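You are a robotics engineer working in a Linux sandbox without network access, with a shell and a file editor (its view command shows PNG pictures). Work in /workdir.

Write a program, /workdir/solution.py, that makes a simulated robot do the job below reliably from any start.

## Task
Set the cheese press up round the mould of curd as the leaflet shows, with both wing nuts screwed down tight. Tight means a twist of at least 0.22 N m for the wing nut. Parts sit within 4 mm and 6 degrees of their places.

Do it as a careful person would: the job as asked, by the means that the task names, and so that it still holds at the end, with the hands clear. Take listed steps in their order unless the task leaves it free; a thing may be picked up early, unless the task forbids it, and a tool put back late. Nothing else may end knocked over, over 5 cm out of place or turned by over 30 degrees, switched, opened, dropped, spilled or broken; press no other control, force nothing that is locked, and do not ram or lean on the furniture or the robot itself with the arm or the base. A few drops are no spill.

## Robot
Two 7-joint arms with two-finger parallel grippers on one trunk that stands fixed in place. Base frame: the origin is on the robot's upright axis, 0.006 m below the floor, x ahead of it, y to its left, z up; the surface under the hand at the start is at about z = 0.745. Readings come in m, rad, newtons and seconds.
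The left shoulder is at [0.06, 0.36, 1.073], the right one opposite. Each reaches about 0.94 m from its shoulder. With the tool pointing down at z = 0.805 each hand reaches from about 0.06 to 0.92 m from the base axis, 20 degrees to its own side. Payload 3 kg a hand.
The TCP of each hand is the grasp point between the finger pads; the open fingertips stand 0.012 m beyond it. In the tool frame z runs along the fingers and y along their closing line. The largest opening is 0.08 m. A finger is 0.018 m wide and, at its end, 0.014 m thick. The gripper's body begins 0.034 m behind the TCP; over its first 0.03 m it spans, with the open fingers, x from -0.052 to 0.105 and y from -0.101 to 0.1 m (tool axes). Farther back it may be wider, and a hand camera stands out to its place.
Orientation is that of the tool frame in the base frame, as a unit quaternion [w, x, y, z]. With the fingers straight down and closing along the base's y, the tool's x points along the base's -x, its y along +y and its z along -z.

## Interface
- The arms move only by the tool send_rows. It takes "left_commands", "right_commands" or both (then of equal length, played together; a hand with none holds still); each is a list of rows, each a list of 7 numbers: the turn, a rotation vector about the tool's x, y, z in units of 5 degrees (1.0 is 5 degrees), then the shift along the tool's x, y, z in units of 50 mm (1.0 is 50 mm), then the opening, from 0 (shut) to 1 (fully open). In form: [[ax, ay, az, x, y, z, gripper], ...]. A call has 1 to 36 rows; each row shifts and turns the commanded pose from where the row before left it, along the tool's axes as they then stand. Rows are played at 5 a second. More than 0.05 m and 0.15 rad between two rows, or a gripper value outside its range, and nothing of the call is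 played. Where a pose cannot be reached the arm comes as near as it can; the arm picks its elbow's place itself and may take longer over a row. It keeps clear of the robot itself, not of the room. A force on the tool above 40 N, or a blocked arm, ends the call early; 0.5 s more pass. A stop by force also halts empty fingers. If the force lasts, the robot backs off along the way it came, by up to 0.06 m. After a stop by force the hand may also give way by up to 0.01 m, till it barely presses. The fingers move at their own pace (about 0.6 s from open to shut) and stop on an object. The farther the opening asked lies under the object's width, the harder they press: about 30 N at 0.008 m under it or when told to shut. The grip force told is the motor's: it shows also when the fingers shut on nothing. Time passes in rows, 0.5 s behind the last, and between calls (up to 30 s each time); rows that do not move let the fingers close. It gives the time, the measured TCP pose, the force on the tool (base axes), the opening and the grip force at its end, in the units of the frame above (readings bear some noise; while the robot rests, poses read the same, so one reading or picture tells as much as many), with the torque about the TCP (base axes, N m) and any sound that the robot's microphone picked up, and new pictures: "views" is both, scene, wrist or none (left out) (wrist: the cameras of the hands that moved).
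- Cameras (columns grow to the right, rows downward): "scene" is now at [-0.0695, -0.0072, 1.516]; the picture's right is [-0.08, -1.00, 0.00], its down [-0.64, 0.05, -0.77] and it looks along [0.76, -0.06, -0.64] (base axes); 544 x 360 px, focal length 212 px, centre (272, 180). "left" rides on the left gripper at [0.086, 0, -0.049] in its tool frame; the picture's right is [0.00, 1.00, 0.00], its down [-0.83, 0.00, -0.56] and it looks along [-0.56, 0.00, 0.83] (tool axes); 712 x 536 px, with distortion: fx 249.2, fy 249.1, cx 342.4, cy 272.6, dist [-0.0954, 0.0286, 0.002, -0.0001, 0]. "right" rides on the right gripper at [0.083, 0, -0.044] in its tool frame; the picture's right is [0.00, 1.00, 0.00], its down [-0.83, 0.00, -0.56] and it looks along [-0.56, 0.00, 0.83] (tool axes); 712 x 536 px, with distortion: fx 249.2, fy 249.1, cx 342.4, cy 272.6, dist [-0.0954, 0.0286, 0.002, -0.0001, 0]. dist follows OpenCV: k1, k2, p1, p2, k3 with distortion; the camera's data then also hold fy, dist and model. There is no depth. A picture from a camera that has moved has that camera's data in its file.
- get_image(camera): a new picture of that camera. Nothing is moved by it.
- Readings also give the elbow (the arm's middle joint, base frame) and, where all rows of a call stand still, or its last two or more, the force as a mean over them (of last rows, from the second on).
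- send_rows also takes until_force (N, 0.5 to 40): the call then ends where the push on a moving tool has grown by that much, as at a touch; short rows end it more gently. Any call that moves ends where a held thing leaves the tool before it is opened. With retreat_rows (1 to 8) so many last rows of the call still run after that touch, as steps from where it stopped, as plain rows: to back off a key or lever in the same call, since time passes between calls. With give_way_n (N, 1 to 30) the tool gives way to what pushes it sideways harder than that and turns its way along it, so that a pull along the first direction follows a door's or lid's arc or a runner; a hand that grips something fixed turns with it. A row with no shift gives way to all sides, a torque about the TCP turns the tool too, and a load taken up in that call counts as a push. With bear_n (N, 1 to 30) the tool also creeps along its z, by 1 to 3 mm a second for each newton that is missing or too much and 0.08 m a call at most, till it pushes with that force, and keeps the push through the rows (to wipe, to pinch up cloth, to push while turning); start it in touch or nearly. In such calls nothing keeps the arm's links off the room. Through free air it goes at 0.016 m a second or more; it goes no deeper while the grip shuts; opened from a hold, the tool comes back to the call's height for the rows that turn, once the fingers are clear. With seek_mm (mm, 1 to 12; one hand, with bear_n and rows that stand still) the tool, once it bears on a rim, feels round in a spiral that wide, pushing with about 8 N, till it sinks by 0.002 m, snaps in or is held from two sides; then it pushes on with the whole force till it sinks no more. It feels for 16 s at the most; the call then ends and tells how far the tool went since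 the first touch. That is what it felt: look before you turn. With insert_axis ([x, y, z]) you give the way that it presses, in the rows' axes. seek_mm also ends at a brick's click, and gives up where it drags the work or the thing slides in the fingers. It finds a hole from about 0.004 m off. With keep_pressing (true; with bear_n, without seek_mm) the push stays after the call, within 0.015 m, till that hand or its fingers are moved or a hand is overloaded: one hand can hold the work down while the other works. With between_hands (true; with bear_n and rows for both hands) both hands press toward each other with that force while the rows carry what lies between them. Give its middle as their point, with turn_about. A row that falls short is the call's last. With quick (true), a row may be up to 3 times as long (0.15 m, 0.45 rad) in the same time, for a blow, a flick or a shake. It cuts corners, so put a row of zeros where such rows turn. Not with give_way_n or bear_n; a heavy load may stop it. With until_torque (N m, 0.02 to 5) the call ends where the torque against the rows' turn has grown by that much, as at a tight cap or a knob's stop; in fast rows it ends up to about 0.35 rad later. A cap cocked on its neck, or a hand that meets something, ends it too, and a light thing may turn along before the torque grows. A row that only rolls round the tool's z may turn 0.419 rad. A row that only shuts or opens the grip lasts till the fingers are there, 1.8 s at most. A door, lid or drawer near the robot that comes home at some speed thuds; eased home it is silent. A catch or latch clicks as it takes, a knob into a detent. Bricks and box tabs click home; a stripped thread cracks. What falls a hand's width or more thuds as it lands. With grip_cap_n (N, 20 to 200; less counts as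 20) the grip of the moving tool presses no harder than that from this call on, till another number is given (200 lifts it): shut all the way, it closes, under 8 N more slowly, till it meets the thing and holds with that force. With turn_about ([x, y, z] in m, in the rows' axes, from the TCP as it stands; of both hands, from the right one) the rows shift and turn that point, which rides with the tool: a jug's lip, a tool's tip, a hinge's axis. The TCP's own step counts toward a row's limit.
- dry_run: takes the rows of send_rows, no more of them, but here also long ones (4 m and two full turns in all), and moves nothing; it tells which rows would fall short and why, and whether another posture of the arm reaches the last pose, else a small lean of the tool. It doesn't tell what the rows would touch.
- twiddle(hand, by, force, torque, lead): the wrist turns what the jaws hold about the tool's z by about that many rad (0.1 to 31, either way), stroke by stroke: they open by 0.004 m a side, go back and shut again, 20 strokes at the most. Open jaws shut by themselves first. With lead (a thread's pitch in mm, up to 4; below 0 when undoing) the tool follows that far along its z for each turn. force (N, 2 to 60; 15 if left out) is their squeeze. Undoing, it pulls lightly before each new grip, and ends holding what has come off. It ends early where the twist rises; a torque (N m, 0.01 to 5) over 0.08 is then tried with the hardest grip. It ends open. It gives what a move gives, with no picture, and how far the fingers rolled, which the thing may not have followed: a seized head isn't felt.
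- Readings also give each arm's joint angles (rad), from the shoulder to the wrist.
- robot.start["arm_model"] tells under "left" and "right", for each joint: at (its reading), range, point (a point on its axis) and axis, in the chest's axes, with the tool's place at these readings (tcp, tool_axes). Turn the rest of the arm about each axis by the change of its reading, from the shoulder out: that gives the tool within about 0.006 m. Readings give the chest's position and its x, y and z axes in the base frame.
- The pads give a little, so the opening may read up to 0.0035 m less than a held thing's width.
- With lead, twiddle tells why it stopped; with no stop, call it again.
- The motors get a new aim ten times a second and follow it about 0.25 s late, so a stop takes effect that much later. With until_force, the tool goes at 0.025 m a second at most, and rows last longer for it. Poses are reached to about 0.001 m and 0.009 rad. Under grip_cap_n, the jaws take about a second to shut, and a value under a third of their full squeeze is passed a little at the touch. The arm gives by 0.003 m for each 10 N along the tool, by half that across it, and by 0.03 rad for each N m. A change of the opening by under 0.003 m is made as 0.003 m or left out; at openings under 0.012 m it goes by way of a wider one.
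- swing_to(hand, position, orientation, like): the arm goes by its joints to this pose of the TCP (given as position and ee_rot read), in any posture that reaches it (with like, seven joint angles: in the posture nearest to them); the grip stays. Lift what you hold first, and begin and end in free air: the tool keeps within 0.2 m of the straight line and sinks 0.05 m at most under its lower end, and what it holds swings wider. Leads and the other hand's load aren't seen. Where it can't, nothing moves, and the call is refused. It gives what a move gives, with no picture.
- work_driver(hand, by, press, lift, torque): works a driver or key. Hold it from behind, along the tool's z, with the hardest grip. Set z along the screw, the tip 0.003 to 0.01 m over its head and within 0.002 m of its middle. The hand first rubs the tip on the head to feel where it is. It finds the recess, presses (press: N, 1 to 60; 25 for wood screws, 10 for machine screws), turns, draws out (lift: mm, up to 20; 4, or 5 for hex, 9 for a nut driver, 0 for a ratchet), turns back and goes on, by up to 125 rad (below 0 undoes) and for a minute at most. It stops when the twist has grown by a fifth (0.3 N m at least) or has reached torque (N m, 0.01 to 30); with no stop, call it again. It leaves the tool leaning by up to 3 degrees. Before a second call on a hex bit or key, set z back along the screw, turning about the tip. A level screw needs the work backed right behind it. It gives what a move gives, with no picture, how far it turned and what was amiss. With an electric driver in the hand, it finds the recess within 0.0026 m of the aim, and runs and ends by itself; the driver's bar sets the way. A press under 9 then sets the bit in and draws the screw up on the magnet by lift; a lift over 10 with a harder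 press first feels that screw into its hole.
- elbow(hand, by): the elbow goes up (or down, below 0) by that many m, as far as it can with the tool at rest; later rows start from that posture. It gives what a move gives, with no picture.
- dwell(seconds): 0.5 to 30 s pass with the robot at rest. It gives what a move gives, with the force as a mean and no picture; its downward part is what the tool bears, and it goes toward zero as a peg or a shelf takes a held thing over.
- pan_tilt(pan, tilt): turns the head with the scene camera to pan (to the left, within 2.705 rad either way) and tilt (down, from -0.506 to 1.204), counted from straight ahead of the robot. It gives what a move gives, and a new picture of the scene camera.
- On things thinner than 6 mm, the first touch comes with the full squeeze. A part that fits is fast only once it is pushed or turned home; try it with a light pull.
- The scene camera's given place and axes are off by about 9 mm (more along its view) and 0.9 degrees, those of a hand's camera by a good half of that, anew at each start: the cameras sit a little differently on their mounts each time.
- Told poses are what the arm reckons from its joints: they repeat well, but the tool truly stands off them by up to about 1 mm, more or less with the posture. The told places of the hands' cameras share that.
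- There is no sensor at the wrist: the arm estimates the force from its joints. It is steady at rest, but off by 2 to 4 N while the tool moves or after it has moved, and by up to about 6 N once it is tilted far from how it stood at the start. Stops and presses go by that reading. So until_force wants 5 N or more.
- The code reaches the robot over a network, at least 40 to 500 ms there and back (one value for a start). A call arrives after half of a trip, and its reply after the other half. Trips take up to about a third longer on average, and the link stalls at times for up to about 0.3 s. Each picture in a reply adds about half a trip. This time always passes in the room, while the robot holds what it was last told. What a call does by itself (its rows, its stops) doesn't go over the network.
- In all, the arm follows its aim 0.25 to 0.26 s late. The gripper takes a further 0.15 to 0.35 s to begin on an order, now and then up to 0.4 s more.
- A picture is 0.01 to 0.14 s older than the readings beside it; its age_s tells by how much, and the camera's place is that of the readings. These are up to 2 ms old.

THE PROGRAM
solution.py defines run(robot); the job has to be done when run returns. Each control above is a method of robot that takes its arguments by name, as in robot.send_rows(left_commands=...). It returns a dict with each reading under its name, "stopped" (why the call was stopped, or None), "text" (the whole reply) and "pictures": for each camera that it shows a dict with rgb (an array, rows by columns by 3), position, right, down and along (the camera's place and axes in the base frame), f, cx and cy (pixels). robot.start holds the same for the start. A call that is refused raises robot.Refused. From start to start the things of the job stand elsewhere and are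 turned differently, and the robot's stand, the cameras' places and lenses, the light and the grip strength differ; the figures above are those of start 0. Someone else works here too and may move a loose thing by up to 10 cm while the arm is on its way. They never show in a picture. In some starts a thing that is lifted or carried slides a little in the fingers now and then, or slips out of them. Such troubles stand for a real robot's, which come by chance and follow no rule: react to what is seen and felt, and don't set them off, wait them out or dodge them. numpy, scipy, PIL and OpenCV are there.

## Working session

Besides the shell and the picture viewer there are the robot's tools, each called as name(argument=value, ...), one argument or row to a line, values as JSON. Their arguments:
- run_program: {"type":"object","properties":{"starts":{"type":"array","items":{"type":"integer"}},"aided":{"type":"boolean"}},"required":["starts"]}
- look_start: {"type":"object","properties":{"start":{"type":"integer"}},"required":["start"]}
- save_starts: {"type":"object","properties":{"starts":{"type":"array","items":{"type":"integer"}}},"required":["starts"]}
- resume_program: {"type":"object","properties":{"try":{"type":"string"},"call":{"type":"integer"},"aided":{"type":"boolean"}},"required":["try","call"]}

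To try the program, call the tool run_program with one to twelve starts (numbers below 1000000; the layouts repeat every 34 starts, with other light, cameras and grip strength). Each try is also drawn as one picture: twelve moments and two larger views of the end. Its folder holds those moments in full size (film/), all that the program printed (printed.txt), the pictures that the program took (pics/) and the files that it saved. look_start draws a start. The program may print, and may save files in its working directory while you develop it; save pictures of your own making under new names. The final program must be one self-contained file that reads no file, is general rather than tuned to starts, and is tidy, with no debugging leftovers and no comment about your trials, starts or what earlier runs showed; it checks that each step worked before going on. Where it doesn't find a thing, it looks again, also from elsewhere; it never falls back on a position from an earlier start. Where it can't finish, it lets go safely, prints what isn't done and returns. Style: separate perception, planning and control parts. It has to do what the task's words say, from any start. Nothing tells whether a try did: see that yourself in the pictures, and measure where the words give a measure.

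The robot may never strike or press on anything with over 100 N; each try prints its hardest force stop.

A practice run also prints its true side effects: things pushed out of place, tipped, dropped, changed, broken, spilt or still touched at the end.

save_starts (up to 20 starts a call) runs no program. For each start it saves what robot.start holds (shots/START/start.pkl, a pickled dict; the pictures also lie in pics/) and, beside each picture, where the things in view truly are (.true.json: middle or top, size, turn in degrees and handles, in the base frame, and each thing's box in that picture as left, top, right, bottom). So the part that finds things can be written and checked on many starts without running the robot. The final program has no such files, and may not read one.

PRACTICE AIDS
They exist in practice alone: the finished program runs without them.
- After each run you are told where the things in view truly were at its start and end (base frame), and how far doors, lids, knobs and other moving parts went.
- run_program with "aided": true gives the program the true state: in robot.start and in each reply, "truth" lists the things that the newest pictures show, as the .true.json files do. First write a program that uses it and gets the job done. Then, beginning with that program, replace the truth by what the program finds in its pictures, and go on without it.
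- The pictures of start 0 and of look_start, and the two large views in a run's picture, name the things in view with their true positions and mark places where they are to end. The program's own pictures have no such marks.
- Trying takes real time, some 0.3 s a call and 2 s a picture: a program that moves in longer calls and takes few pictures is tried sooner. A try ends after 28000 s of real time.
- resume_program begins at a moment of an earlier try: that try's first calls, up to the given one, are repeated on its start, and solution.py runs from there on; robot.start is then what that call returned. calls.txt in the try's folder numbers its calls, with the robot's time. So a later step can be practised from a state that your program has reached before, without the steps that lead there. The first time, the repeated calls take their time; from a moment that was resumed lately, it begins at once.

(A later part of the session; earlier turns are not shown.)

```bash
cd /workdir; cat src/f_control.py
```

```text
# =====================================================================================
# Control
# =====================================================================================

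HOVER = 0.045
TOUCH = 7.0  # N
SURELY_TIGHT = 0.28  # N m; the job asks for 0.22
FULL_TWIST = 0.38  # N m; a moving arm reads the twist only roughly
FEED = 0.85 * PITCH / (2 * np.pi)  # of a nut for each rad of the fingers, which slip on its hub
BOUT = 0.003  # a nut is turned down by so much between two looks
PAST_THE_WINGS = 0.046
ELBOW_UP = [0, 0.25, 0, 1.66, 0, 1.24]  # rad


class Setback(Exception):
    """A step went wrong. It may be tried again after a new look."""

    def __init__(self, what, missing=None):
        super().__init__(what)
        self.missing = missing  # a thing that was not seen at its place


class Hand:
    """Moves one arm, and keeps its last readings."""

    def __init__(self, robot, name, side):
        self.robot, self.name, self.reading = robot, name, robot.start
        chest = Pose(robot.start["chest position"], np.array(robot.start["chest axes"]).T)
        self.limb = Limb(side, chest.outer(robot.start["arm_model"][name]["point"][0]))
        self.mount, self.gap = Mount(Pose()), WIDE_OPEN
        self.load, self.hold = None, None  # the thing in the hand, and its pose in the tool's frame
        self.rules, self.watch = None, None  # how that thing is handled, and watched

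    @property
    def pose(self):
        w, x, y, z = self.reading[self.name + "_ee_rot"]
        return Pose(self.reading[self.name + "_position"],
                    Rotation.from_quat([x, y, z, w]).as_matrix())

    @property
    def width(self):
        return self.reading[self.name + "_gripper_width"]

    @property
    def grips(self):
        return max(self.rules.width - 0.005, 0.0015) < self.width < self.rules.width + 0.003

    @property
    def slouch(self):
        """How far, in rad, the arm has drifted from the posture with its elbow up."""
        return np.abs(self.reading[self.name + "_joint angles"])[[2, 4]].max()

    def order(self, control, **arguments):
        """Use one of the robot's controls, and check that the load is still there."""
        try:
            self.reading = getattr(self.robot, control)(**arguments)
        except self.robot.Refused as refusal:
            raise Setback(f"the robot refused: {refusal}") from refusal
        if self.load:
            self.load.pose = self.pose @ self.hold
            if not self.grips:
                name, self.load = self.load.shape.name, None
                raise Setback(f"the {name} has left the fingers")

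    def raise_elbow(self):
        position, orientation, joints = (list(self.reading[self.name + key])
                                         for key in ("_position", "_ee_rot", "_joint angles"))
        with suppress(Setback):
            self.order("swing_to", hand=self.name, position=position, orientation=orientation,
                       like=ELBOW_UP + joints[6:])

    def follow(self, poses, **options):
        """Take the tool through the poses, a row each. Returns whether it was stopped."""
        rows = []
        for before, after in zip([self.pose, *poses], poses):
            step = before.inverse() @ after
            rows.append(np.r_[np.degrees(rotvec(step.R)) / 5, step.p / 0.05,
                              self.gap / WIDE_OPEN].tolist())
        for start in range(0, len(rows), 36):
            self.order("send_rows", **{self.name + "_commands": rows[start:start + 36]}, **options)
            if self.reading["stopped"]:
                return True
        return False

    def move(self, goal, step=0.03):
        """Go straight to the goal through free air."""
        if self.follow(list(self.limb.between(self.pose, goal, step, 7.5))):
            raise Setback(f"the {self.name} arm was {self.reading['stopped']}")

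    def feel(self, goal, force=TOUCH, step=0.004):
        """Go slowly to the goal, but only up to a touch. Returns whether there was one."""
        return self.follow(list(self.limb.between(self.pose, goal, step)), until_force=force)

    def home_in(self, goal, force=TOUCH + 2):
        """Come down to the goal in stages, each of which makes up for the last one's error."""
        heights = [h for h in (0.008, 0.004, 0) if self.pose.p[2] - goal.p[2] > 1.5 * h]
        return any(self.feel(goal + height * Z, force) for height in heights)

    def set_gap(self, gap, **options):
        if gap != self.gap:
            self.gap = gap
            self.follow([self.pose] * 2, **options)

    def release(self):
        self.load = None
        self.set_gap(self.rules.gap)

    def start_thread(self):
        self.follow([self.pose @ standing((0, 0, 0), by) for by in range(10, 91, 10)], bear_n=5)

    def screw(self, depth):
        """Turn the gripped nut down. Returns about how far it went, and whether it went stiffly."""
        self.order("twiddle", hand=self.name, by=depth / FEED, lead=1000 * PITCH, torque=FULL_TWIST)
        gone, stopped = self.reading["fingers rolled"] * FEED, self.reading["stopped"]
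        self.set_gap(PAST_THE_WINGS)
        return gone, bool(stopped) or gone < 0.7 * depth

    def unwind(self):
        """Roll the wrist back from the end of its range."""
        roll = np.degrees(self.reading[self.name + "_joint angles"][6]) + 45 * self.limb.side
        self.follow([self.pose @ standing((0, 0, 0), by * np.sign(roll))
                     for by in np.arange(10, abs(roll) - 110, 10)])

    def squeeze(self, force):
        """Shut the jaws and open them again. Returns the twist about the upright that this made.

        The arm rests meanwhile, so that the error of its reading drops out.
        """
        twists = []
        for gap, cap in ((self.gap, 200), (0, force), (self.gap, 200)):
            self.set_gap(gap, grip_cap_n=cap)
            twists.append(self.reading[self.name + "_ft_torque"][2])
        return np.dot(twists, [-0.5, 1, -0.5])

    def look(self):
        picture = self.robot.get_image(camera=self.name)["pictures"][self.name]
        return View(picture, self.mount, self.pose, self.width)


class Fitter:
    """Sets the press up, step by step."""

    def __init__(self, robot):
        self.robot, self.scene = robot, Scene(ROUGH_TABLE)
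        self.hands = [Hand(robot, "left", 1), Hand(robot, "right", -1)]
        self.planner = Planner(self.scene, [hand.limb for hand in self.hands])
        self.rounds = itertools.count()
        self.tight, self.in_doubt = False, None

    # ---- getting about

    def travel(self, hand, goal):
        corners = self.planner.route(hand.limb, hand.pose, goal, hand.width, hand.load)
        if corners is None:
            raise Setback(f"the {hand.name} arm finds no free way")
        for corner in corners:
            hand.move(corner, 0.02 if hand.load else 0.03)

    def park(self, hand):
        rest = self.planner.rest_pose(hand.limb)
        if norm(hand.pose.p - rest.p) > 0.02:
            self.travel(hand, rest)
        if hand.slouch > 0.5:
            hand.raise_elbow()

    def engage(self, limb):
        """The hand of that arm, with the other one out of its way."""
        hand, other = sorted(self.hands, key=lambda hand: hand.limb is not limb)
        self.park(other)
        if hand.slouch > 0.8:
            self.park(hand)
        return hand

    # ---- looking round

    def tour(self):
        """Views of the whole table, by one hand after the other."""
        views, round_number = [], next(self.rounds)
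        for limb in self.planner.limbs:
            hand = self.engage(limb)
            for pose in survey_poses(limb, round_number):
                self.travel(hand, pose)
                hand.set_gap(WIDE_OPEN)
                views.append(hand.look())
        return views

    def close_views(self, point):
        """Views of the table round a point, from lower down."""
        limb = min(self.planner.limbs, key=lambda limb: norm(point - limb.shoulder))
        hand, views = self.engage(limb), []
        away = bearing(point - limb.shoulder) + 20 * np.sin(2.0 * next(self.rounds))
        room = self.planner.room_test(limb, hand.pose, WIDE_OPEN, None)
        for ahead, aside in ((0.07, 0.0), (0.02, 0.05), (0.0, -0.04)):
            poses = (tool_pose(point + turn(Z, away) @ (ahead - back, aside, rise), away)
                     for rise, back in lattice([0.14, 0.20, 0.30], np.arange(0, 0.25, 0.03)))
            pose = next((p for p in poses if limb.strain(p) < 1 and room(p) > 0.025), None)
            if pose:
                self.travel(hand, pose)
                views.append(hand.look())
        return views

    def survey(self):
        """Calibrate the hands' cameras and find all the things."""
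        for hand in self.hands:
            hand.move(hand.pose + max(ROUGH_TABLE + 0.36 - hand.pose.p[2], 0) * Z)
        views = []
        for needed in CONVINCING + np.array([0.2, 0.1, 0]):
            fresh = self.tour()
            views += fresh
            missing = [f"{hand.name} hand's fingers" for hand in self.hands
                       if calibrate([view for view in views if view.mount is hand.mount]) < 0.5]
            missing = missing or self.scene.take_stock(LARGE_THINGS, fresh, None, needed)
            if not missing:
                board = self.scene.all(BOARD)[0]
                fresh = self.close_views(board.pose.p)
                missing = self.scene.take_stock(FITTINGS, fresh, board, needed)
            if not missing:
                return self.scene.stake_out()
        raise Setback("can't find: " + ", ".join(missing))

    def measure(self, thing, views, slack, freedom=ON_ITS_SUPPORT):
        """The thing's pose as the views show it, within slack of where it is thought to be."""
        others = self.scene.others(thing, *(hand.load for hand in self.hands))
        seen = fit(settle(thing, views, others, slack), views, freedom, others)
        if evidence(seen, views, others) < 0.45:
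            raise Setback(f"the {thing.shape.name} is not where it was expected", thing)
        return seen.pose

    def follow_base(self, views):
        base = self.scene.base
        self.scene.move(base, self.measure(base, views, 0.014))
        return base.pose

    def approach(self, hand, thing, hover_over):
        """Come to hover over a thing, wherever the camera shows it to be on arrival."""
        self.in_doubt = thing
        for _ in range(3):
            side = self.planner.side_view(hand.limb, hand.pose, hover_over(thing), hand.width)
            self.travel(hand, side)
            views = [hand.look()]
            thing.pose = self.measure(thing, views, 0.014)
            self.travel(hand, hover_over(thing))
            views.append(hand.look())
            latest = self.measure(thing, views[1:], 0.014)
            if norm(latest.p - thing.pose.p) < 0.004:
                freedom = UPRIGHT if self.scene.sunk(thing) else ABOUT_LEVEL
                freedom = ASKEW if thing.pose.tilt > 2 else freedom
                thing.pose = fit(thing, views, freedom, self.scene.others(thing)).pose
                return
            thing.pose = latest
        raise Setback(f"the {thing.shape.name} doesn't keep its place")

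    # ---- taking and seating parts

    def seat_for(self, step, guide_pose=None):
        """A step's seat, reckoned from what guides it if that has been measured."""
        base = guide_pose + -step.guide_level * Z if guide_pose else self.scene.base.pose
        return Seat(step.place(base), step.entry - step.level)

    def bring_within_reach(self, thing, seat):
        """A plan to take the thing to its seat; it is first brought nearer where need be."""
        for _ in range(6):
            plan = not thing.fallen and self.planner.transfer(thing, seat)
            if plan and plan.cost < 4.5:
                return plan
            shift = self.planner.shift(thing, seat)
            if isinstance(shift, Drag):
                self.slide(shift)
            elif shift:
                self.set_down(self.take(thing, shift), shift.seat)
            elif plan:
                return plan
            else:
                break
        raise Setback(f"the {thing.shape.name} is out of reach")

    def slide(self, drag):
        """Bear on a bar with shut fingertips, and slide it over the table."""
        hand, bar = self.engage(drag.limb), drag.bar
        poses = [place @ drag.press for place in drag.track]
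        hand.set_gap(0)
        self.approach(hand, bar, lambda bar: bar.pose @ drag.press + 0.025 * Z)
        start = bar.pose @ drag.press
        if norm(start.p - poses[0].p) > 0.006:
            return
        if not hand.feel(start + -0.008 * Z, 6, 0.002) or hand.pose.p[2] > start.p[2] + 0.006:
            raise Setback(f"the fingers did not meet the {bar.shape.name}")
        offset = hand.pose.p - poses[0].p - 0.002 * Z
        stopped = hand.follow([pose + offset for leg in zip(poses[:1] + poses, poses)
                               for pose in hand.limb.between(*leg, 0.008, 3)])
        bar.pose = standing(flat((hand.pose @ drag.press.inverse()).p) + self.scene.table * Z,
                            drag.track[-1].yaw)
        hand.move(hand.pose + 0.025 * Z)
        if stopped:
            raise Setback(f"the {bar.shape.name} would not slide")
        bar.pose = self.measure(bar, [hand.look()], 0.014)

    def take(self, thing, plan):
        """Grip the thing and lift it clear. Returns the hand that holds it."""
        hand = self.engage(plan.limb)
        self.planner.tried.append(plan.grasp.on(thing))
        self.poise(hand, thing, plan.grasp)
        self.grip(hand, thing, plan.grasp)
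        hand.load, hand.watch = thing, HoldWatch(thing.shape, hand.hold, hand.look())
        hand.hold = hand.watch.hold
        hand.move(hand.pose + max(hand.rules.lift, self.scene.sunk(thing) + 0.01) * Z, 0.006)
        return hand

    def poise(self, hand, thing, grasp):
        hand.rules = grasp.rules
        hand.set_gap(grasp.rules.gap)
        self.approach(hand, thing, lambda thing: grasp.on(thing) + HOVER * Z)

    def grip(self, hand, thing, grasp):
        goal = grasp.on(thing)
        if (hand.home_in(goal) and hand.pose.p[2] > goal.p[2] + 0.003
                and tip_level(hand.pose, hand.gap) > thing.lowest):
            raise Setback(f"the fingers met something above the {thing.shape.name}")
        hand.set_gap(0)
        if not hand.grips:
            raise Setback(f"the fingers did not get the {thing.shape.name}")
        hand.hold = centred(hand.pose.inverse() @ thing.pose,
                            replace(grasp, cant=0).on(thing).inverse() @ thing.pose)

    def check_hold(self, hand, view):
        """See how the load lies in the fingers."""
        if not hand.watch.update(view):
            raise Setback(f"the {hand.load.shape.name} has turned in the fingers")
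        hand.hold = hand.watch.hold
        hand.load.pose = hand.pose @ hand.hold
        view.load = hand.load.at(hand.load.pose)
        return view

    def carry_to(self, hand, seat):
        """The pose from which the load can be let down on to a seat."""
        cost, pose = self.planner.placing(hand.limb, hand.load, hand.rules, hand.hold, seat)
        if cost >= BARRED:
            raise Setback(f"the {hand.load.shape.name} can't be seated as it is held")
        return pose + (seat.entry + 0.018) * Z

    def set_down(self, hand, seat):
        self.travel(hand, self.carry_to(hand, seat))
        self.check_hold(hand, hand.look())
        hand.move(self.carry_to(hand, seat))
        self.let_down(hand)

    def let_down(self, hand):
        """Lower the load till it meets what is under it, and let go of it there."""
        thing = hand.load
        lowest = min(thing.lowest, tip_level(hand.pose, hand.rules.gap) - 0.003)
        hand.feel(hand.pose + (self.scene.table - 0.003 - lowest) * Z, step=0.002)
        hand.release()
        thing.pose = self.scene.resting(thing, self.scene.others(thing)).pose
        hand.move(hand.pose + 0.04 * Z, 0.01)

    def sight_seat(self, hand, step):
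        """Carry the load over its seat, and measure that seat from two sides on the way."""
        hover, views = self.carry_to(hand, self.seat_for(step)), []
        for pose in self.planner.sighting_poses(hand.limb, hand.pose, hover, hand.width, hand.load):
            self.travel(hand, pose)
            views.append(self.check_hold(hand, hand.look()))
        if step.guide in PLAY:
            guide = Thing(step.guide, self.follow_base(views))
            pose = fit(guide, views, PLAY[step.guide], reaches=(2, 1.5, 1.5)).pose
        else:
            pose = self.measure(self.scene.all(step.guide)[0], views, 0.005, ABOUT_LEVEL)
        return self.seat_for(step, pose)

    def enter(self, hand, seat, offset):
        """Start the load on its way down to a seat. Returns whether all its foot has got in."""
        load, depth = hand.load, min(seat.entry, 0.009)
        if not hand.home_in(seated_pose(hand, seat) + offset + (seat.entry + 0.003) * Z):
            hand.feel(hand.pose + -(depth + 0.003) * Z, step=0.002)
        self.check_hold(hand, hand.look())
        foot = load.pose.outer(flat(load.shape.skin))
        return foot[:, 2].max() < seat.pose.p[2] + seat.entry - 0.003

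    def lower(self, hand, seat):
        """Let the load go on down. Returns whether it has come to its seat.

        It is not pressed there, since the bars rock on the pusher.
        """
        for _ in range(3):
            height = hand.load.pose.p[2] - seat.pose.p[2]
            hand.feel(hand.pose + (hand.rules.drop - height) * Z, step=0.003)
            if hand.load.pose.p[2] - seat.pose.p[2] < hand.rules.slack:
                return True
            self.check_hold(hand, hand.look())
            height = hand.load.pose.p[2] - seat.pose.p[2]
            hand.feel(seated_pose(hand, seat) + (height + 0.003) * Z)
        return False

    def insert(self, hand, step):
        """Let the load down on to its seat, and let go of it once it is there."""
        thing = hand.load
        for attempt in range(8):
            if attempt % 2 == 0:
                seat = self.sight_seat(hand, step)
            offset = 0.0005 * np.sqrt(attempt) * heading(137.5 * attempt)
            if self.enter(hand, seat, offset) and self.lower(hand, seat):
                hand.release()
                thing.pose = standing(flat(thing.pose.p) + seat.pose.p[2] * Z, thing.pose.yaw)
                hand.move(hand.pose + max(seat.entry, HOVER) * Z, 0.015)
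                return
            if hand.feel(hand.pose + (seat.pose.p[2] + seat.entry + 0.015 - thing.lowest) * Z, 12):
                hand.release()
                break
            self.check_hold(hand, hand.look())
        raise Setback(f"the {thing.shape.name} won't go home")

    def install(self, step):
        seat = self.seat_for(step)
        thing = self.in_doubt = self.planner.next_part(step.shape)
        hand = self.take(thing, self.bring_within_reach(thing, seat))
        self.insert(hand, step)
        thing.pose = self.measure(thing, [hand.look()], 0.003)
        if not self.scene.seated(step):
            raise Setback(f"the {thing.shape.name} sits off its place")

    # ---- screwing the nuts down

    @contextmanager
    def steadied(self, nut):
        """Gives the hand that is to turn a nut, while the other one holds the loose base down."""
        def unfitness(hand):
            across = hand.limb.side * (nut.pose.p - self.scene.base.pose.p)[1] < 0
            return hand.limb.strain(self.nut_grasp(hand, nut).on(nut) + HOVER * Z) + 10 * across

        hand, helper = sorted(self.hands, key=unfitness)
        pose = self.planner.steadying(helper.limb, nut)
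        if not pose:
            raise Setback("there is no room to hold the base down")
        self.park(hand)
        helper.set_gap(0)
        self.travel(helper, pose + 0.03 * Z)
        try:
            if not helper.feel(pose + -0.008 * Z) or helper.pose.p[2] > pose.p[2] + 0.006:
                raise Setback("the fingers did not meet the base")
            helper.follow([helper.pose] * 6, bear_n=14, keep_pressing=True)
            yield hand
        finally:
            helper.move(helper.pose + 0.03 * Z, 0.01)

    def nut_grasp(self, hand, nut):
        """The grasp of a nut's hub that leaves the wrist room to turn it on."""
        return min((Grasp(NUT_ON_ITS_ROD, axes) for axes in facings(nut)),
                   key=lambda grasp: abs(hand.limb.roll(grasp.on(nut)) - 40))

    def see_wings(self, nut, view):
        nut.pose = Pose(nut.pose.p, self.measure(nut, [view], 0.005).R)

    def holds_tight(self, hand, nut):
        """Whether the nut stands the twist of jaws that shut askew on its wings."""
        self.see_wings(nut, hand.look())
        askew = self.nut_grasp(hand, nut).on(nut) @ standing((0, 0, 0), 50)
        hand.move(Pose(hand.pose.p, askew.R))
        return any(hand.squeeze(force) > SURELY_TIGHT for force in (20, 30))

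    def screw_down(self, nut, tight):
        """Screw a nut down till it meets its washer, or on till it is tight."""
        down = self.scene.table + NUT_DOWN
        with self.steadied(nut) as hand:
            for _ in range(12):
                grasp, reckoned = self.nut_grasp(hand, nut), nut.pose.p[2]
                self.poise(hand, nut, grasp)
                nut.pose += (reckoned - nut.pose.p[2]) / 2 * Z
                self.grip(hand, nut, grasp)
                height = nut.pose.p[2] - down
                if height > 0.0045:
                    hand.start_thread()
                gone, stiff = hand.screw(BOUT if tight else np.clip(height, BOUT / 20, BOUT))
                nut.pose += -min(gone, height + 0.001) * Z
                done = height < BOUT
                if tight:
                    done = stiff and height - gone < 0.002 and self.holds_tight(hand, nut)
                hand.move(hand.pose + HOVER * Z, 0.015)
                hand.unwind()
                view = hand.look()
                self.follow_base([view])
                self.see_wings(nut, view)
                if done:
                    return
        raise Setback("a wing nut won't go down tight")

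    def tighten(self):
        """The bars rock on the pusher, so one nut comes tight only once the other one is down."""
        other, one = sorted(self.scene.all(NUT), key=lambda nut: nut.pose.p[1])
        for nut, tight in ((one, False), (other, True), (one, True)):
            self.screw_down(nut, tight)
        self.tight = True

    # ---- setbacks

    def free_hands(self):
        """Put down what the hands hold, and lift them clear of everything."""
        for hand in self.hands:
            if hand.load:
                self.put_aside(hand)
            hand.set_gap(hand.gap or min(hand.width + 0.012, WIDE_OPEN))
            hand.move(self.planner.way_up(hand.limb, hand.pose, hand.width), 0.012)

    def recover(self, setback):
        """Free the hands, and find the part and everything else anew."""
        self.free_hands()
        views = self.tour()
        for lost in dict.fromkeys([setback.missing or self.in_doubt, self.in_doubt]):
            found = self.scene.refresh(views, lost)
            point = lost.pose.p if found else flat(lost.pose.p) + self.scene.table * Z
            views += self.close_views(point)
            self.scene.refresh(views, lost)

    def put_aside(self, hand):
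        """Put the load down on a free part of the table or, failing that, right where it is."""
        for pose in itertools.islice(self.planner.lay_bys(hand.limb, hand.pose, hand.load), 10):
            with suppress(Setback):
                self.travel(hand, pose)
                break
            if not hand.load:
                return
        self.let_down(hand)

    def do(self, step):
        if step.shape is PIN and not self.tight:
            self.tighten()
        if not self.scene.seated(step):
            self.install(step)

    def persevere(self, step):
        """Do a step, with a new look round after each setback."""
        setback = None
        for _ in range(10):
            try:
                if setback:
                    print(f"Looking again: {setback}.")
                    self.recover(setback)
                return self.do(step)
            except Setback as latest:
                setback = latest
        raise setback

    def withdraw(self):
        with suppress(Setback):
            self.free_hands()
        for hand in self.hands:
            with suppress(Setback):
                self.park(hand)

    def assemble(self):
        to_do = list(STEPS)
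        try:
            self.survey()
            while to_do:
                self.persevere(to_do[0])
                to_do.pop(0)
            print("The press is set up, and both wing nuts are tight.")
        except Setback as setback:
            print(f"Giving up: {setback}.")
            print("Not fitted:", ", ".join(step.shape.name for step in to_do) + ".")
            if not self.tight:
                print("The wing nuts are not tight.")
        self.withdraw()


def seated_pose(hand, seat):
    """The tool's pose that puts the load upright on its seat, with the least turn."""
    now = hand.load.pose
    upright = Pose(seat.pose.p, aligning(now.R[:, 2], Z) @ now.R)
    if hand.load.shape in BARS:
        upright = min(same_looks(hand.load.shape, seat.pose), key=upright.angle_to)
    return upright @ hand.hold.inverse()


def centred(hold, planned):
    """A part's pose in the hand once the pads have brought it to their middle."""
    hold = hold.turned(aligning(hold.R @ planned.R[1], Y), PAD_MIDDLE * Z)
    return hold + (planned.p[1] - hold.p[1]) * Y


def run(robot):
    Fitter(robot).assemble()
```

```bash
cd /workdir; cat src/e_planning.py
```

```text
# =====================================================================================
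# Planning
# =====================================================================================

DOWN = np.diag([-1.0, 1.0, -1.0])
WIDE_OPEN = 0.08
BARRED = 100  # the cost of what can't be done
DRAG_STEP = 0.02
ROOMY = 0.03  # more clearance than this is of no further use


def tool_pose(point, twist, pointing=-Z):
    """With no twist, the hand's camera is on the side towards the robot."""
    return Pose(point, aligning(-Z, pointing) @ turn(Z, twist) @ DOWN)


def twist_of(pose):
    return bearing(-aligning(pose.R[:, 2], -Z) @ pose.R[:, 0])


def beads(a, b, radius):
    """Spheres (x, y, z, radius) strung from a to b."""
    a, b = np.array([*a, radius]), np.array([*b, radius])
    count = int(norm(b - a) / radius) + 1
    return a + (b - a) * (np.arange(count + 1) / count)[:, None]


HAND = np.vstack(
    [beads((s * x, -y, z), (s * x, y, z), radius) for s in (-1, 1)
     for x, y, z, radius in ((0.011, 0.093, -0.043, 0.009), (0.010, 0.088, -0.066, 0.015),
                             (0.015, 0.085, -0.095, 0.018))]
    + [beads((0, -0.03, -0.044), (0, 0.03, -0.044), 0.01),
       beads((-0.038, 0, -0.061), (-0.038, 0, -0.073), 0.019),
       beads((0.088, 0, -0.065), (0.099, 0, -0.068), 0.021),
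       beads((0.035, 0, -0.097), (0.08, 0, -0.075), 0.007),
       beads((0, -0.045, -0.14), (0, 0.045, -0.14), 0.047)])
FINGER = np.vstack([beads((x, 0.005, 0.007), (x, 0.0095, 0.007), 0.005) for x in (-0.004, 0.004)]
                   + [beads((0, 0.008, -0.002), (0, 0.018, -0.024), 0.009)])


def finger_beads(gap):
    one = FINGER + [0, gap / 2, 0, 0]
    return np.vstack([one, one * [1, -1, 1, 1]])


def carried(pose, spheres):
    return np.c_[pose.outer(spheres[:, :3]), spheres[:, 3]]


def dots(points):
    return np.c_[points, np.zeros(len(points))]


def clearance(spheres, things, floor=-np.inf):
    """The least distance from the spheres to the things and to a level floor, up to ROOMY."""
    least = min(ROOMY, (spheres[:, 2] - spheres[:, 3]).min() - floor)
    for thing in things:
        reach = thing.shape.extent + least + spheres[:, 3]
        near = spheres[norm(spheres[:, :3] - thing.middle) < reach]
        if len(near):
            least = min(least, (thing.distance(near[:, :3]) - near[:, 3]).min())
    return least


class Limb:
    """What an arm reaches, and the room that it takes up, with its elbow up."""

    UPPER_ARM, FOREARM, STRETCH, ROLL = 0.3266, 0.3928, 0.715, 156

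    def __init__(self, side, shoulder):
        self.side, self.shoulder = side, shoulder  # side is 1 on the left, -1 on the right

    @lru_cache(maxsize=8)
    def posture(self, pose, sway):
        """The last joint's hub, the wrist's centre, the elbow, and the forearm's axis.

        The sway tips the arm's plane to the right.
        """
        axis = pose.R[:, 2]
        hub = pose.p - 0.207 * axis
        up = Z - sway * self.leftwards(pose)
        forearm = unit(hub - self.shoulder) - 0.6 * up
        for _ in range(2):
            ahead = forearm + 2 * abs(sway) * up
            wrist = hub - 0.088 * unit(ahead - (ahead @ axis) * axis)
            length = norm(wrist - self.shoulder)
            line = (wrist - self.shoulder) / length
            down = unit((line @ up) * line - up)
            dip = np.arccos(min((self.FOREARM ** 2 + length ** 2 - self.UPPER_ARM ** 2)
                                / (2 * self.FOREARM * length), 1))
            forearm = np.cos(dip + 0.21) * line + np.sin(dip + 0.21) * down
        return hub, wrist, wrist - self.FOREARM * (np.cos(dip) * line + np.sin(dip) * down), forearm

    def leftwards(self, pose):
        return unit(cross(Z, pose.p - 0.207 * pose.R[:, 2] - self.shoulder))

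    def roll(self, pose):
        """How far the last joint stands from the middle of its range."""
        return wrap(bearing(-self.posture(pose, 0)[3] @ pose.R) + 45 * self.side)

    def strain(self, pose):
        """Zero for an easy pose, more towards the joints' limits, BARRED beyond them."""
        _, wrist, _, forearm = self.posture(pose, 0)
        line, axis = wrist - self.shoulder, pose.R[:, 2]
        swing = angle_between(cross(axis, forearm), cross(line, Z))
        spare = np.array([(self.STRETCH - norm(line)) / 0.02, (norm(line) - 0.3) / 0.05,
                          (self.ROLL - abs(self.roll(pose))) / 30, (100 - swing) / 30,
                          (angle_between(forearm, axis) - 5) / 15])
        return np.maximum(1 - spare, 0).sum() + BARRED * (spare.min() < 0)

    def body(self, pose):
        """Spheres round the forearm, the wrist and the hand, without the fingers.

        An arm whose tool leans sideways may sway along with it, so it takes up more room.
        """
        spheres, lean = [carried(pose, HAND)], pose.R[:, 2] @ self.leftwards(pose)
        for sway in np.arange(0, min(2.5 * abs(lean), 0.5) + 0.1, 0.25) * np.sign(lean):
            hub, wrist, elbow, _ = self.posture(pose, sway)
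            fork = wrist + 0.075 * self.side * unit(cross(wrist - hub, pose.R[:, 2]))
            spheres += [beads(hub, wrist, 0.066), beads(wrist, elbow, 0.07),
                        beads(fork, (wrist + elbow) / 2, 0.068)]
        return np.vstack(spheres)

    def touching(self, point, lean, inwards, twist):
        """The tool's pose with its shut fingertips down on a point, leaning away from the arm."""
        away = bearing(point - self.shoulder) - self.side * inwards
        pose = tool_pose(point, away + twist, turn(Z, away) @ turn(Y, -lean) @ -Z)
        return pose + pose.R @ (np.clip(10 * pose.R[2], -1, 1) * [0.009, 0.014, 0.012])

    def between(self, a, b, step=0.015, degrees=6.0):
        """Poses on from a to b, twisting the way round that the last joint allows."""
        twists = [twist_of(a), twist_of(b)]
        swing = bearing(b.p - self.shoulder) - bearing(a.p - self.shoulder)
        about = self.roll(b) - self.roll(a) + swing
        by = about + wrap(twists[1] - twists[0] - about)
        lean = angle_between(a.R[:, 2], b.R[:, 2])
        count = int(max(norm(b.p - a.p) / step, (abs(by) + lean) / degrees)) + 1
        for share in np.arange(1, count + 1) / count:
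            yield tool_pose(a.p + share * (b.p - a.p), twists[0] + share * by,
                            unit(a.R[:, 2] + share * (b.R[:, 2] - a.R[:, 2])))


@dataclass(frozen=True)
class Handling:
    """How a part is taken."""

    width: float  # between the pads
    gap: float  # the opening to come and go with
    level: float  # of the pads' middle above the part's foot
    floor: float  # the fingertips stay this far above its foot
    lift: float  # that brings it clear of its peg
    spots: tuple = ((0.0, 0.0),)  # for the pads, seen from above; they close along the part's y
    leans: tuple = (0, 15, 30, 45)
    drop: float = 0.0005  # it is let go this far above its seat
    slack: float = 0.003  # or, at a touch, this far
    cants: tuple = (0,)
    tips: tuple = (0,)  # it rights itself if it is set down tipped by so much
    roll: float = 0  # about the fingers; 90 takes a fallen part by its ends


HANDLING = {
    TRAY: Handling(0.004, 0.020, 0.017, 0.009, 0.02, ((0, 0.060), (0, -0.060)), (0, 15, 30)),
    MOULD: Handling(0.0035, 0.024, 0.070, 0.0, 0.02, ((0, 0.0435), (0, -0.0435))),
    FOLLOWER: Handling(0.022, 0.040, 0.023, 0.013, 0.02),
    PUSHER: Handling(0.040, 0.060, 0.045, 0.0, 0.02),
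    PRESSURE_BAR: Handling(0.036, 0.052, 0.011, 0.003, 0.02, ((-0.047, 0), (-0.054, 0)), (0, 10)),
    TOP_BAR: Handling(0.036, 0.052, 0.010, 0.003, 0.02, ((0, 0), (-0.025, 0), (-0.05, 0)),
                      (0, 10, 20)),
    SPRING: Handling(0.020, 0.034, 0.038, 0.0, 0.04, slack=0.012),
    WASHER: Handling(0.024, 0.038, 0.003, -0.008, 0.025, drop=0.006, slack=0.011),
    NUT: Handling(0.0176, 0.030, 0.009, 0.002, 0.025, leans=(0, 10, 20, 30)),
    PIN: Handling(0.016, 0.034, 0.075, 0.0, 0.04),
}
NUT_ON_ITS_ROD = replace(HANDLING[NUT], level=0.0105)
NUT_BY_ITS_WINGS = [Handling(0.0037, 0.013, 0.018, 0.012, 0.025, ((-0.016, 0), (0.016, 0))),
                    Handling(0.039, 0.047, 0.017, 0.010, 0.025, leans=(0,), roll=90)]
BAR_BY_ITS_END = replace(HANDLING[TOP_BAR], leans=(0, 18, 28, 38), cants=(0, 6),
                         spots=((-0.097, 0), (0.097, 0)))


def from_its_side(width, level, tips=(0,), leans=(*range(30, 91, 6), 100, 110, 120, 135), **more):
    return Handling(width, width + 0.009, level, 0.0005, 0.025, leans=leans, tips=tips, **more)


# The ways to take a part that has fallen over. The first is the best for standing it up.
WHEN_FALLEN = {
    MOULD: [from_its_side(0.0035, 0.070, spots=HANDLING[MOULD].spots)],
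    PUSHER: [from_its_side(0.040, 0.045), from_its_side(0.040, 0.015),
             from_its_side(0.060, 0.030, leans=(90,), roll=90)],
    SPRING: [from_its_side(0.020, 0.031, (0, -9, 9)), from_its_side(0.020, 0.020),
             from_its_side(0.020, 0.009), from_its_side(0.040, 0.020, leans=(90,), roll=90)],
    NUT: [from_its_side(0.039, 0.014, (0, -20, 20)),
          from_its_side(0.019, 0.009, leans=(90, 120), roll=90)],
    PIN: [from_its_side(0.016, 0.075), *(from_its_side(0.007, level) for level in (0.05, 0.03, 0.01))],
}


def handlings(thing):
    """The ways to take a part as it lies, the usual one first."""
    ways = [HANDLING[thing.shape], *NUT_BY_ITS_WINGS * (thing.shape is NUT)]
    if thing.fallen:
        ways = WHEN_FALLEN.get(thing.shape, [])
    return ways + [replace(way, gap=way.width + 0.006) for way in ways[:1]]


def facings(thing):
    """The axes that a part may be reckoned to have. The y of a fallen one is level."""
    if not thing.fallen:
        return [pose.R for pose in same_looks(thing.shape, thing.pose)]
    return [axes_of(cross(up, thing.pose.R[:, 2]), thing.pose.R[:, 2]) for up in (Z, -Z)]


def tip_level(pose, gap):
    """The level of the fingers' lowest corner."""
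    return pose.p[2] - abs(pose.R[2]) @ [0.009, gap / 2 + 0.014, 0.012]


@dataclass(frozen=True)
class Grasp:
    """A way to take a part."""

    rules: Handling
    facing: np.ndarray  # the axes that the part is reckoned to have
    spot: tuple = (0, 0)
    lean: float = 0  # about the closing line
    cant: float = 0  # of the closing line, which adds to the reach

    def on(self, thing):
        """The tool's pose for this grasp of the thing as it now lies."""
        frame = Pose(thing.pose.p, aligning(self.facing[:, 2], thing.pose.R[:, 2]) @ self.facing)
        if thing.shape.period or thing.fallen:
            frame = min((Pose(frame.p, axes) for axes in facings(thing)), key=frame.angle_to)
        cant = turn(X, self.cant * np.sign(frame.R[0, 1]))
        pads = frame @ Pose((*self.spot, self.rules.level), cant @ DOWN @ turn(Y, self.lean))
        pose = pads @ standing(-PAD_MIDDLE * Z, self.rules.roll)
        return pose + max(thing.lowest + self.rules.floor - tip_level(pose, self.rules.gap), 0) * Z


@dataclass
class Seat:
    """Where a part belongs, and from how far above it has to be let down."""

    pose: Pose
    entry: float


@dataclass
class Transfer:
    limb: Limb
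    grasp: Grasp
    seat: Seat
    cost: float


@dataclass
class Drag:
    bar: Thing
    limb: Limb
    press: Pose  # of the tool, in the bar's frame
    track: list  # the bar's poses
    cost: float


class Planner:
    """Chooses arms, grasps and ways among the things of a scene."""

    def __init__(self, scene, limbs):
        self.scene, self.limbs = scene, limbs
        self.tried = []  # the tool's poses at earlier grasps, so that a failed one gives way

    def column_cost(self, limb, pose, rise, gap, thing):
        """How awkward it is to come straight down to this pose, at a thing, and to leave it."""
        strain = max(limb.strain(pose), limb.strain(pose + rise * Z))
        if strain >= BARRED:
            return strain + 20
        steps = np.linspace(0, rise, int(rise / 0.026) + 2)[:, None, None] * [0, 0, 1, 0]
        others = self.scene.others(thing)
        body = clearance(np.vstack(limb.body(pose) + steps), others, self.scene.table)
        cost = strain + 3 * (1 - body / ROOMY) ** 2
        if body < 0.002:
            return BARRED + cost
        between_tips = flat(pose.outer(0.012 * Z)) + tip_level(pose, gap) * Z
        beside = [other for other in others if other.distance(between_tips) > 0.003]
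        fingers = clearance(np.vstack(carried(pose, finger_beads(gap)) + steps), beside)
        return cost + max(1 - fingers / 0.01, 0) + BARRED * (fingers < 0.001)

    def grasp_cost(self, limb, pose, rise, rules, thing):
        return (self.column_cost(limb, pose, rise, rules.gap, thing) + abs(limb.roll(pose)) / 400
                + 3 * abs(pose.R[2, 1]))

    def pick_cost(self, limb, thing, grasp):
        pose = grasp.on(thing)
        cost = self.grasp_cost(limb, pose, 0.05, grasp.rules, thing)
        cost += sum(norm(pose.p - old.p) < 0.008 and pose.angle_to(old) < 20 for old in self.tried)
        return BARRED if cost < BARRED and clearance(carried(pose, HAND), [thing]) < 0.003 else cost

    def placing(self, limb, thing, rules, hold, seat):
        """The cost and the tool's pose for seating a part that has this pose in the hand."""
        options, seated = [], thing.at(seat.pose)
        ways = [(seat.pose.R, 0)] if seated.fallen else itertools.product(facings(seated), rules.tips)
        for axes, tip in ways:
            pose = Pose(seat.pose.p, axes) @ hold.inverse()
            pose = pose.turned(turn(pose.R[:, 1], tip), seat.pose.p)
            options.append((self.grasp_cost(limb, pose, seat.entry + 0.02, rules, thing)
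                            + abs(tip) / 30, pose))
        return min(options, key=first)

    def styles(self, rules):
        """Arms and grasps to take a part with, the most upright first."""
        leans = sorted({s * lean for lean in rules.leans for s in (-1, 1)}, key=abs)
        for lean, cant, spot, limb in itertools.product(leans, rules.cants, rules.spots, self.limbs):
            yield limb, Grasp(rules, np.eye(3), spot, lean, cant)

    def picks(self, thing, ways):
        """The cost, arm and grasp of each style in which the thing can be taken, the best first."""
        found = []
        for limb, style in itertools.chain(*map(self.styles, ways)):
            cost = abs(style.lean) / (60 if thing.fallen else 20) + 10 * abs(style.spot[0])
            grasps = (replace(style, facing=axes) for axes in facings(thing))
            found.append(min(((cost + self.pick_cost(limb, thing, grasp), limb, grasp)
                              for grasp in grasps), key=first))
        return sorted((pick for pick in found if pick[0] < BARRED), key=first)

    def transfer(self, thing, seat, picks=None):
        """The best way to take a part so that the same grasp seats it, or None."""
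        best = Transfer(None, None, seat, BARRED)
        for cost, limb, grasp in self.picks(thing, handlings(thing)[:1]) if picks is None else picks:
            if cost < best.cost:
                hold = grasp.on(thing).inverse() @ thing.pose
                cost += self.placing(limb, thing, grasp.rules, hold, seat)[0]
                best = min(best, Transfer(limb, grasp, seat, cost), key=lambda plan: plan.cost)
        return best if best.limb else None

    def next_part(self, shape):
        """Of the loose parts of a kind: one that is half fitted, else one that can be taken."""
        return min(self.scene.loose(shape), key=lambda thing: (
            -self.scene.sunk(thing), not self.picks(thing, handlings(thing)[:1]), thing.pose.p[1]))

    def handy_test(self, thing, seat=None):
        """A test of whether the part, standing at some pose, would be easy to take to the seat.

        With no seat: whether it would be easy to lift by one of its ends.
        """
        rules = replace(HANDLING[thing.shape], leans=(0, 10)) if seat else BAR_BY_ITS_END
        upright, grasps = thing.at(Pose()), []
        for limb, style in self.styles(rules):
            pose = style.on(upright)
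            if not seat or self.placing(limb, thing, rules, pose.inverse(), seat)[0] < 3:
                grasps += [(limb, look @ pose) for look in same_looks(thing.shape, Pose())]
        limit = 0.8 if seat else 1.6
        return lambda place: any(
            self.column_cost(limb, place @ pose, 0.05, rules.gap + 0.01, thing) < limit
            for limb, pose in grasps)

    def free_places(self, thing, lying=False):
        """Poses in which the table has room for the thing, the nearest first."""
        model = posed(thing.shape, self.scene.resting(thing, []).pose.R).pose if lying else Pose()
        yaws = range(0, 360 if lying else thing.shape.period or 1, 30)
        places = (standing(spot, yaw) @ model for spot in self.scene.spots_for(thing) for yaw in yaws)
        return (place for place in places if self.scene.on_table(thing.at(place))
                and clearance(dots(thing.at(place).skin), self.scene.others(thing)) >= ROOMY)

    def lay_bys(self, limb, now, load):
        """Poses of the tool from which its load, as it is held, can be let down on free table."""
        others = self.scene.others(load)
        for spot in self.scene.spots_for(load):
            for by in (0, -45, 45, -90, 90):
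                pose = now.turned(turn(Z, by), load.middle) + (spot - load.middle)
                pose += (load.middle[2] - load.lowest + 0.01) * Z
                there = load.at(pose @ now.inverse() @ load.pose)
                if (self.scene.on_table(there) and clearance(dots(there.skin), others) > 0.02
                        and self.column_cost(limb, pose, 0.05, WIDE_OPEN, load) < 3):
                    yield pose + 0.04 * Z

    def transfer_to_any(self, thing, ways, places):
        """The best of the first few transfers that there are to these places; or None."""
        picks = self.picks(thing, ways)
        plans = (self.transfer(thing, Seat(place, 0.0), picks)
                 for place in itertools.islice(places, 300 * bool(picks)))
        return cheapest(itertools.islice(filter(None, plans), 5))

    def relay(self, thing, seat):
        """A transfer to a free place on the table from which the part is easy to take; or None."""
        places = filter(self.handy_test(thing, seat), self.free_places(thing))
        if thing.shape in BARS:
            return self.transfer_to_any(thing, [BAR_BY_ITS_END], places)
        ways = [replace(way, leans=[lean for lean in way.leans if lean < 80]) for way in handlings(thing)]
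        return self.transfer_to_any(thing, ways, itertools.islice(places, 60))

    def turn_round(self, thing):
        """A transfer that lays a fallen part down so that it can be stood up; or None."""
        def promising(place):
            upright = Seat(standing(flat(place.p) + self.scene.table * Z, place.yaw), 0.0)
            return self.transfer(thing.at(place), upright)

        places = filter(promising, self.free_places(thing, lying=True))
        return self.transfer_to_any(thing, handlings(thing), places)

    def room_test(self, limb, now, gap, load):
        """A measure of the room round the arm, the hand and its load at any pose of the tool."""
        things, extras = self.scene.others(load), finger_beads(gap)
        if load:
            extras = np.vstack([extras, dots(now.inner(load.skin))])
        return lambda pose: clearance(np.vstack([limb.body(pose), carried(pose, extras)]), things,
                                      self.scene.table)

    def rest_pose(self, limb):
        """High up at the arm's own side of the work, out of the other arm's way."""
        aside = max(limb.side * 0.52, self.scene.bounds[0][1] + 0.02)
        return tool_pose((0.68, aside, ROUGH_TABLE + 0.36), -20 * limb.side)

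    def way_up(self, limb, pose, gap):
        """The highest pose, up to well over the rods, to which an empty hand can rise straight."""
        room = self.room_test(limb, pose, gap, None)
        while pose.p[2] < self.scene.table + ROD_TOP + 0.07:
            higher = pose + 0.02 * Z
            if limb.strain(higher) >= BARRED or room(higher) < min(room(pose), 0.004) - 0.002:
                break
            pose = higher
        return pose

    def side_view(self, limb, now, hover, gap, load=None):
        """A pose near the hovering one from which the camera sees its target another way."""
        room, level = self.room_test(limb, now, gap, load), turn(Z, twist_of(hover))
        for rise, shift in itertools.product(
                (0.015, 0.04, 0.08), ((0.06, 0.025), (0.06, -0.025), (0.03, 0.04), (0.03, -0.04),
                                      (0, 0.05), (0, -0.05), (-0.02, 0.05), (-0.02, -0.05))):
            pose = hover + level @ (*shift, rise)
            if limb.strain(pose) < BARRED and room(pose) > 0.012:
                return pose
        return hover

    def sighting_poses(self, limb, now, hover, gap, load):
        """Poses from which the camera sees past the load to its seat, and last the hovering one."""
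        room = self.room_test(limb, now, gap, load)
        asides = (-0.1, -0.045, 0.045, 0.1) if load.shape in BARS else ()
        beside = [hover @ Pose(aside * Y) for aside in asides]
        beside = [pose for pose in beside if limb.strain(pose) < BARRED and room(pose) > 0.012]
        beside.sort(key=lambda pose: norm(pose.p - now.p))
        return [*(beside[:3] or [self.side_view(limb, now, hover, gap, load)]), hover]

    def route(self, limb, start, goal, gap, load=None):
        """The corners of a free way from start to goal, or None. A load is carried low."""
        room = self.room_test(limb, start, gap, load)
        ends = [(end.p, room(end) - 0.002) for end in (start, goal)]

        def free(pose):
            wanted = min(0.016, *(have + 0.3 * max(norm(pose.p - p) - 0.06, 0) for p, have in ends))
            reached = limb.strain(pose) < BARRED or norm(pose.p - start.p) < 0.03
            return reached and room(pose) >= wanted

        for vias in self.detours(limb, start, goal, 4 if load else 0):
            if all(map(free, vias)):
                legs = list(zip([start] + vias, vias + [goal]))
                if all(free(pose) for leg in legs for pose in limb.between(*leg)):
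                    return vias + [goal]
        return None

    def detours(self, limb, start, goal, height_cost):
        """Pairs of poses to pass through, the cheapest first."""
        yield []
        straight = [start, *limb.between(start, goal)]
        low, high = min(start.p[2], goal.p[2]), self.scene.table + 0.42
        dice, count = np.random.default_rng(0), 1200
        shares = np.sort(dice.uniform(-0.4, 1.4, (2, count, 2)).clip(0, 1))
        points = start.p + shares[0, ..., None] * (goal.p - start.p)
        points += dice.normal(0, 0.09, (count, 2, 3)) * (dice.random((count, 2, 1)) < 0.6)
        points[..., 2] = low + (high - low) * dice.random((count, 1)) ** 1.5
        points[..., 2] = np.maximum(points[..., 2], [start.p[2], goal.p[2]])
        cost = (norm(points[:, 0] - start.p) + norm(points[:, 1] - points[:, 0])
                + norm(goal.p - points[:, 1]) + height_cost * points[..., 2].max(1))
        for i in np.argsort(cost):
            yield [Pose(point, straight[round(share * (len(straight) - 1))].R)
                   for point, share in zip(points[i], shares[1, i])]

    def track(self, limb, bar, along, goal):
        """The poses of a bar that an arm draws by one point till it meets a goal; [] if it can't."""
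        others = self.scene.others(bar)
        margin = min(0.005, clearance(dots(bar.skin), others) - 0.001)
        order, seen = itertools.count(), set()
        queue = [(0, next(order), [bar.pose])]
        while queue and len(seen) < 2500:
            spent, _, poses = heapq.heappop(queue)
            slid = bar.at(poses[-1])
            cell = (*np.round(slid.pose.p[:2] / [0.007, 0.016]), round(slid.pose.yaw / 6))
            if cell in seen or not self.scene.on_table(slid):
                continue
            room = clearance(dots(slid.skin), others)
            if room < margin:
                continue
            seen.add(cell)
            if len(poses) > 1 and goal(slid.pose):
                return poses
            point = slid.pose.outer(along * X)
            for pull in (DRAG_STEP * heading(way) for way in range(0, 360, 15)):
                homewards = slid.pose.R @ pull @ unit(flat(limb.shoulder - point)) / DRAG_STEP
                if homewards > -0.5 and pull[0] * np.sign(along) > -0.4 * DRAG_STEP:
                    trailing = along * pull[1] / (along ** 2 + 0.08 ** 2)
                    pose = slid.pose.turned(spin(trailing * Z), point) + slid.pose.R @ pull
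                    effort = 1 + 4 * abs(trailing) + 3 * max(-homewards, 0) + (room < 0.012)
                    heapq.heappush(queue, (spent + effort, next(order), poses + [pose]))
        return []

    def press(self, limb, bar, along, track):
        """The drag by shut fingertips that takes a bar the farthest and safest along a track."""
        others, point = self.scene.others(bar), bar.pose.outer((along, 0, bar.shape.height))

        def drag_for(choice):
            pose = limb.touching(point, *choice)
            press, rooms = bar.pose.inverse() @ pose, []
            for pose in (pose + 0.025 * Z, *(place @ press for place in track)):
                strain = limb.strain(pose)
                room = 0 if strain > BARRED else clearance(limb.body(pose), others, self.scene.table)
                rooms.append(room - 0.002 * strain)
                if rooms[-1] < 0.002:
                    break
            kept = [room for room in rooms if room >= 0.002]
            cost, left = BARRED + 10 * (3 - len(kept)), len(track) + 1 - len(kept)
            if len(kept) > 2:
                cost = 3 * bool(left) + left + len(kept) / 10 + 4 * (1 - min(kept) / ROOMY) ** 2
            cost += choice[0] / 200 - np.tanh(min(rooms[-1], 0) / ROOMY) + strain % BARRED / 10
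            return Drag(bar, limb, press, track[:len(kept) - 1], cost)

        best = differential_evolution(lambda choice: drag_for(choice).cost,
                                      [(5, 58), (-20, 100), (-90, 270)],
                                      maxiter=25, popsize=12, tol=0, seed=0, polish=False)
        return drag_for(best.x)

    def drag(self, bar, goal):
        """A way to slide a bar to, or at least towards, a pose that meets a goal; or None."""
        drags = []
        for limb, along in itertools.product(self.limbs, (-0.083, 0, 0.083)):
            if norm(flat(bar.pose.outer(along * X) - limb.shoulder)) < 0.94:
                track = self.track(limb, bar, along, goal)
                drags.append(track and self.press(limb, bar, along, track))
        return cheapest(drags)

    def shift(self, thing, seat):
        """The drag or the relay that brings an awkwardly placed part nearer to hand; or None."""
        if thing.shape not in BARS:
            return self.relay(thing, seat) or thing.fallen and self.turn_round(thing)
        drag = self.drag(thing, self.handy_test(thing, seat))
        if drag and drag.cost < 2.5:
            return drag
        return (self.relay(thing, seat)
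                or cheapest([drag, self.drag(thing, self.handy_test(thing))])
                or self.make_way(thing))

    def steadying(self, limb, nut):
        """The pose in which a hand bears on the base while the other one turns a nut; or None."""
        corners = self.scene.base.pose.outer(lattice([-0.1, 0.1], [-0.055, 0.055], [BASE_TOP]))
        corner = corners[norm(corners - limb.shoulder).argmin()]
        options = []
        for choice in lattice([30, 40, 50, 60], range(-20, 61, 20), range(-90, 270, 45)):
            pose = limb.touching(corner, *choice)
            if clearance(limb.body(pose + 0.03 * Z), [Thing(SWEEP, nut.pose)]) > 0.02:
                options.append((self.column_cost(limb, pose + 0.01 * Z, 0.02, 0, None)
                                + choice[0] / 100 + abs(limb.roll(pose)) / 400, pose))
        cost, pose = min(options, key=first, default=(BARRED, None))
        return pose if cost < BARRED else None

    def make_way(self, bar):
        """A drag that takes the other bar well away from this one; or None."""
        others = [thing for shape in BARS for thing in self.scene.loose(shape) if thing is not bar]
        return cheapest(self.drag(other, lambda pose: norm(pose.p - bar.pose.p) > 0.42)
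                        for other in others if norm(other.pose.p - bar.pose.p) < 0.40)


def cheapest(plans):
    return min((plan for plan in plans if plan and plan.cost < BARRED), key=lambda plan: plan.cost,
               default=None)


def survey_poses(limb, round_number):
    """Poses high above the table from which a hand's camera sees it all; others in each round."""
    shift = 0.03 * min(round_number, 1) * heading(100.0 * round_number)
    return [tool_pose((x, limb.side * y, ROUGH_TABLE + z) + shift, limb.side * twist)
            for x, y, z, twist in ((0.60, 0.36, 0.34, 0), (0.75, 0.32, 0.33, 20),
                                   (0.70, 0.24, 0.33, -110), (0.72, 0.12, 0.33, -25),
                                   (0.63, 0.04, 0.34, -70))]
```

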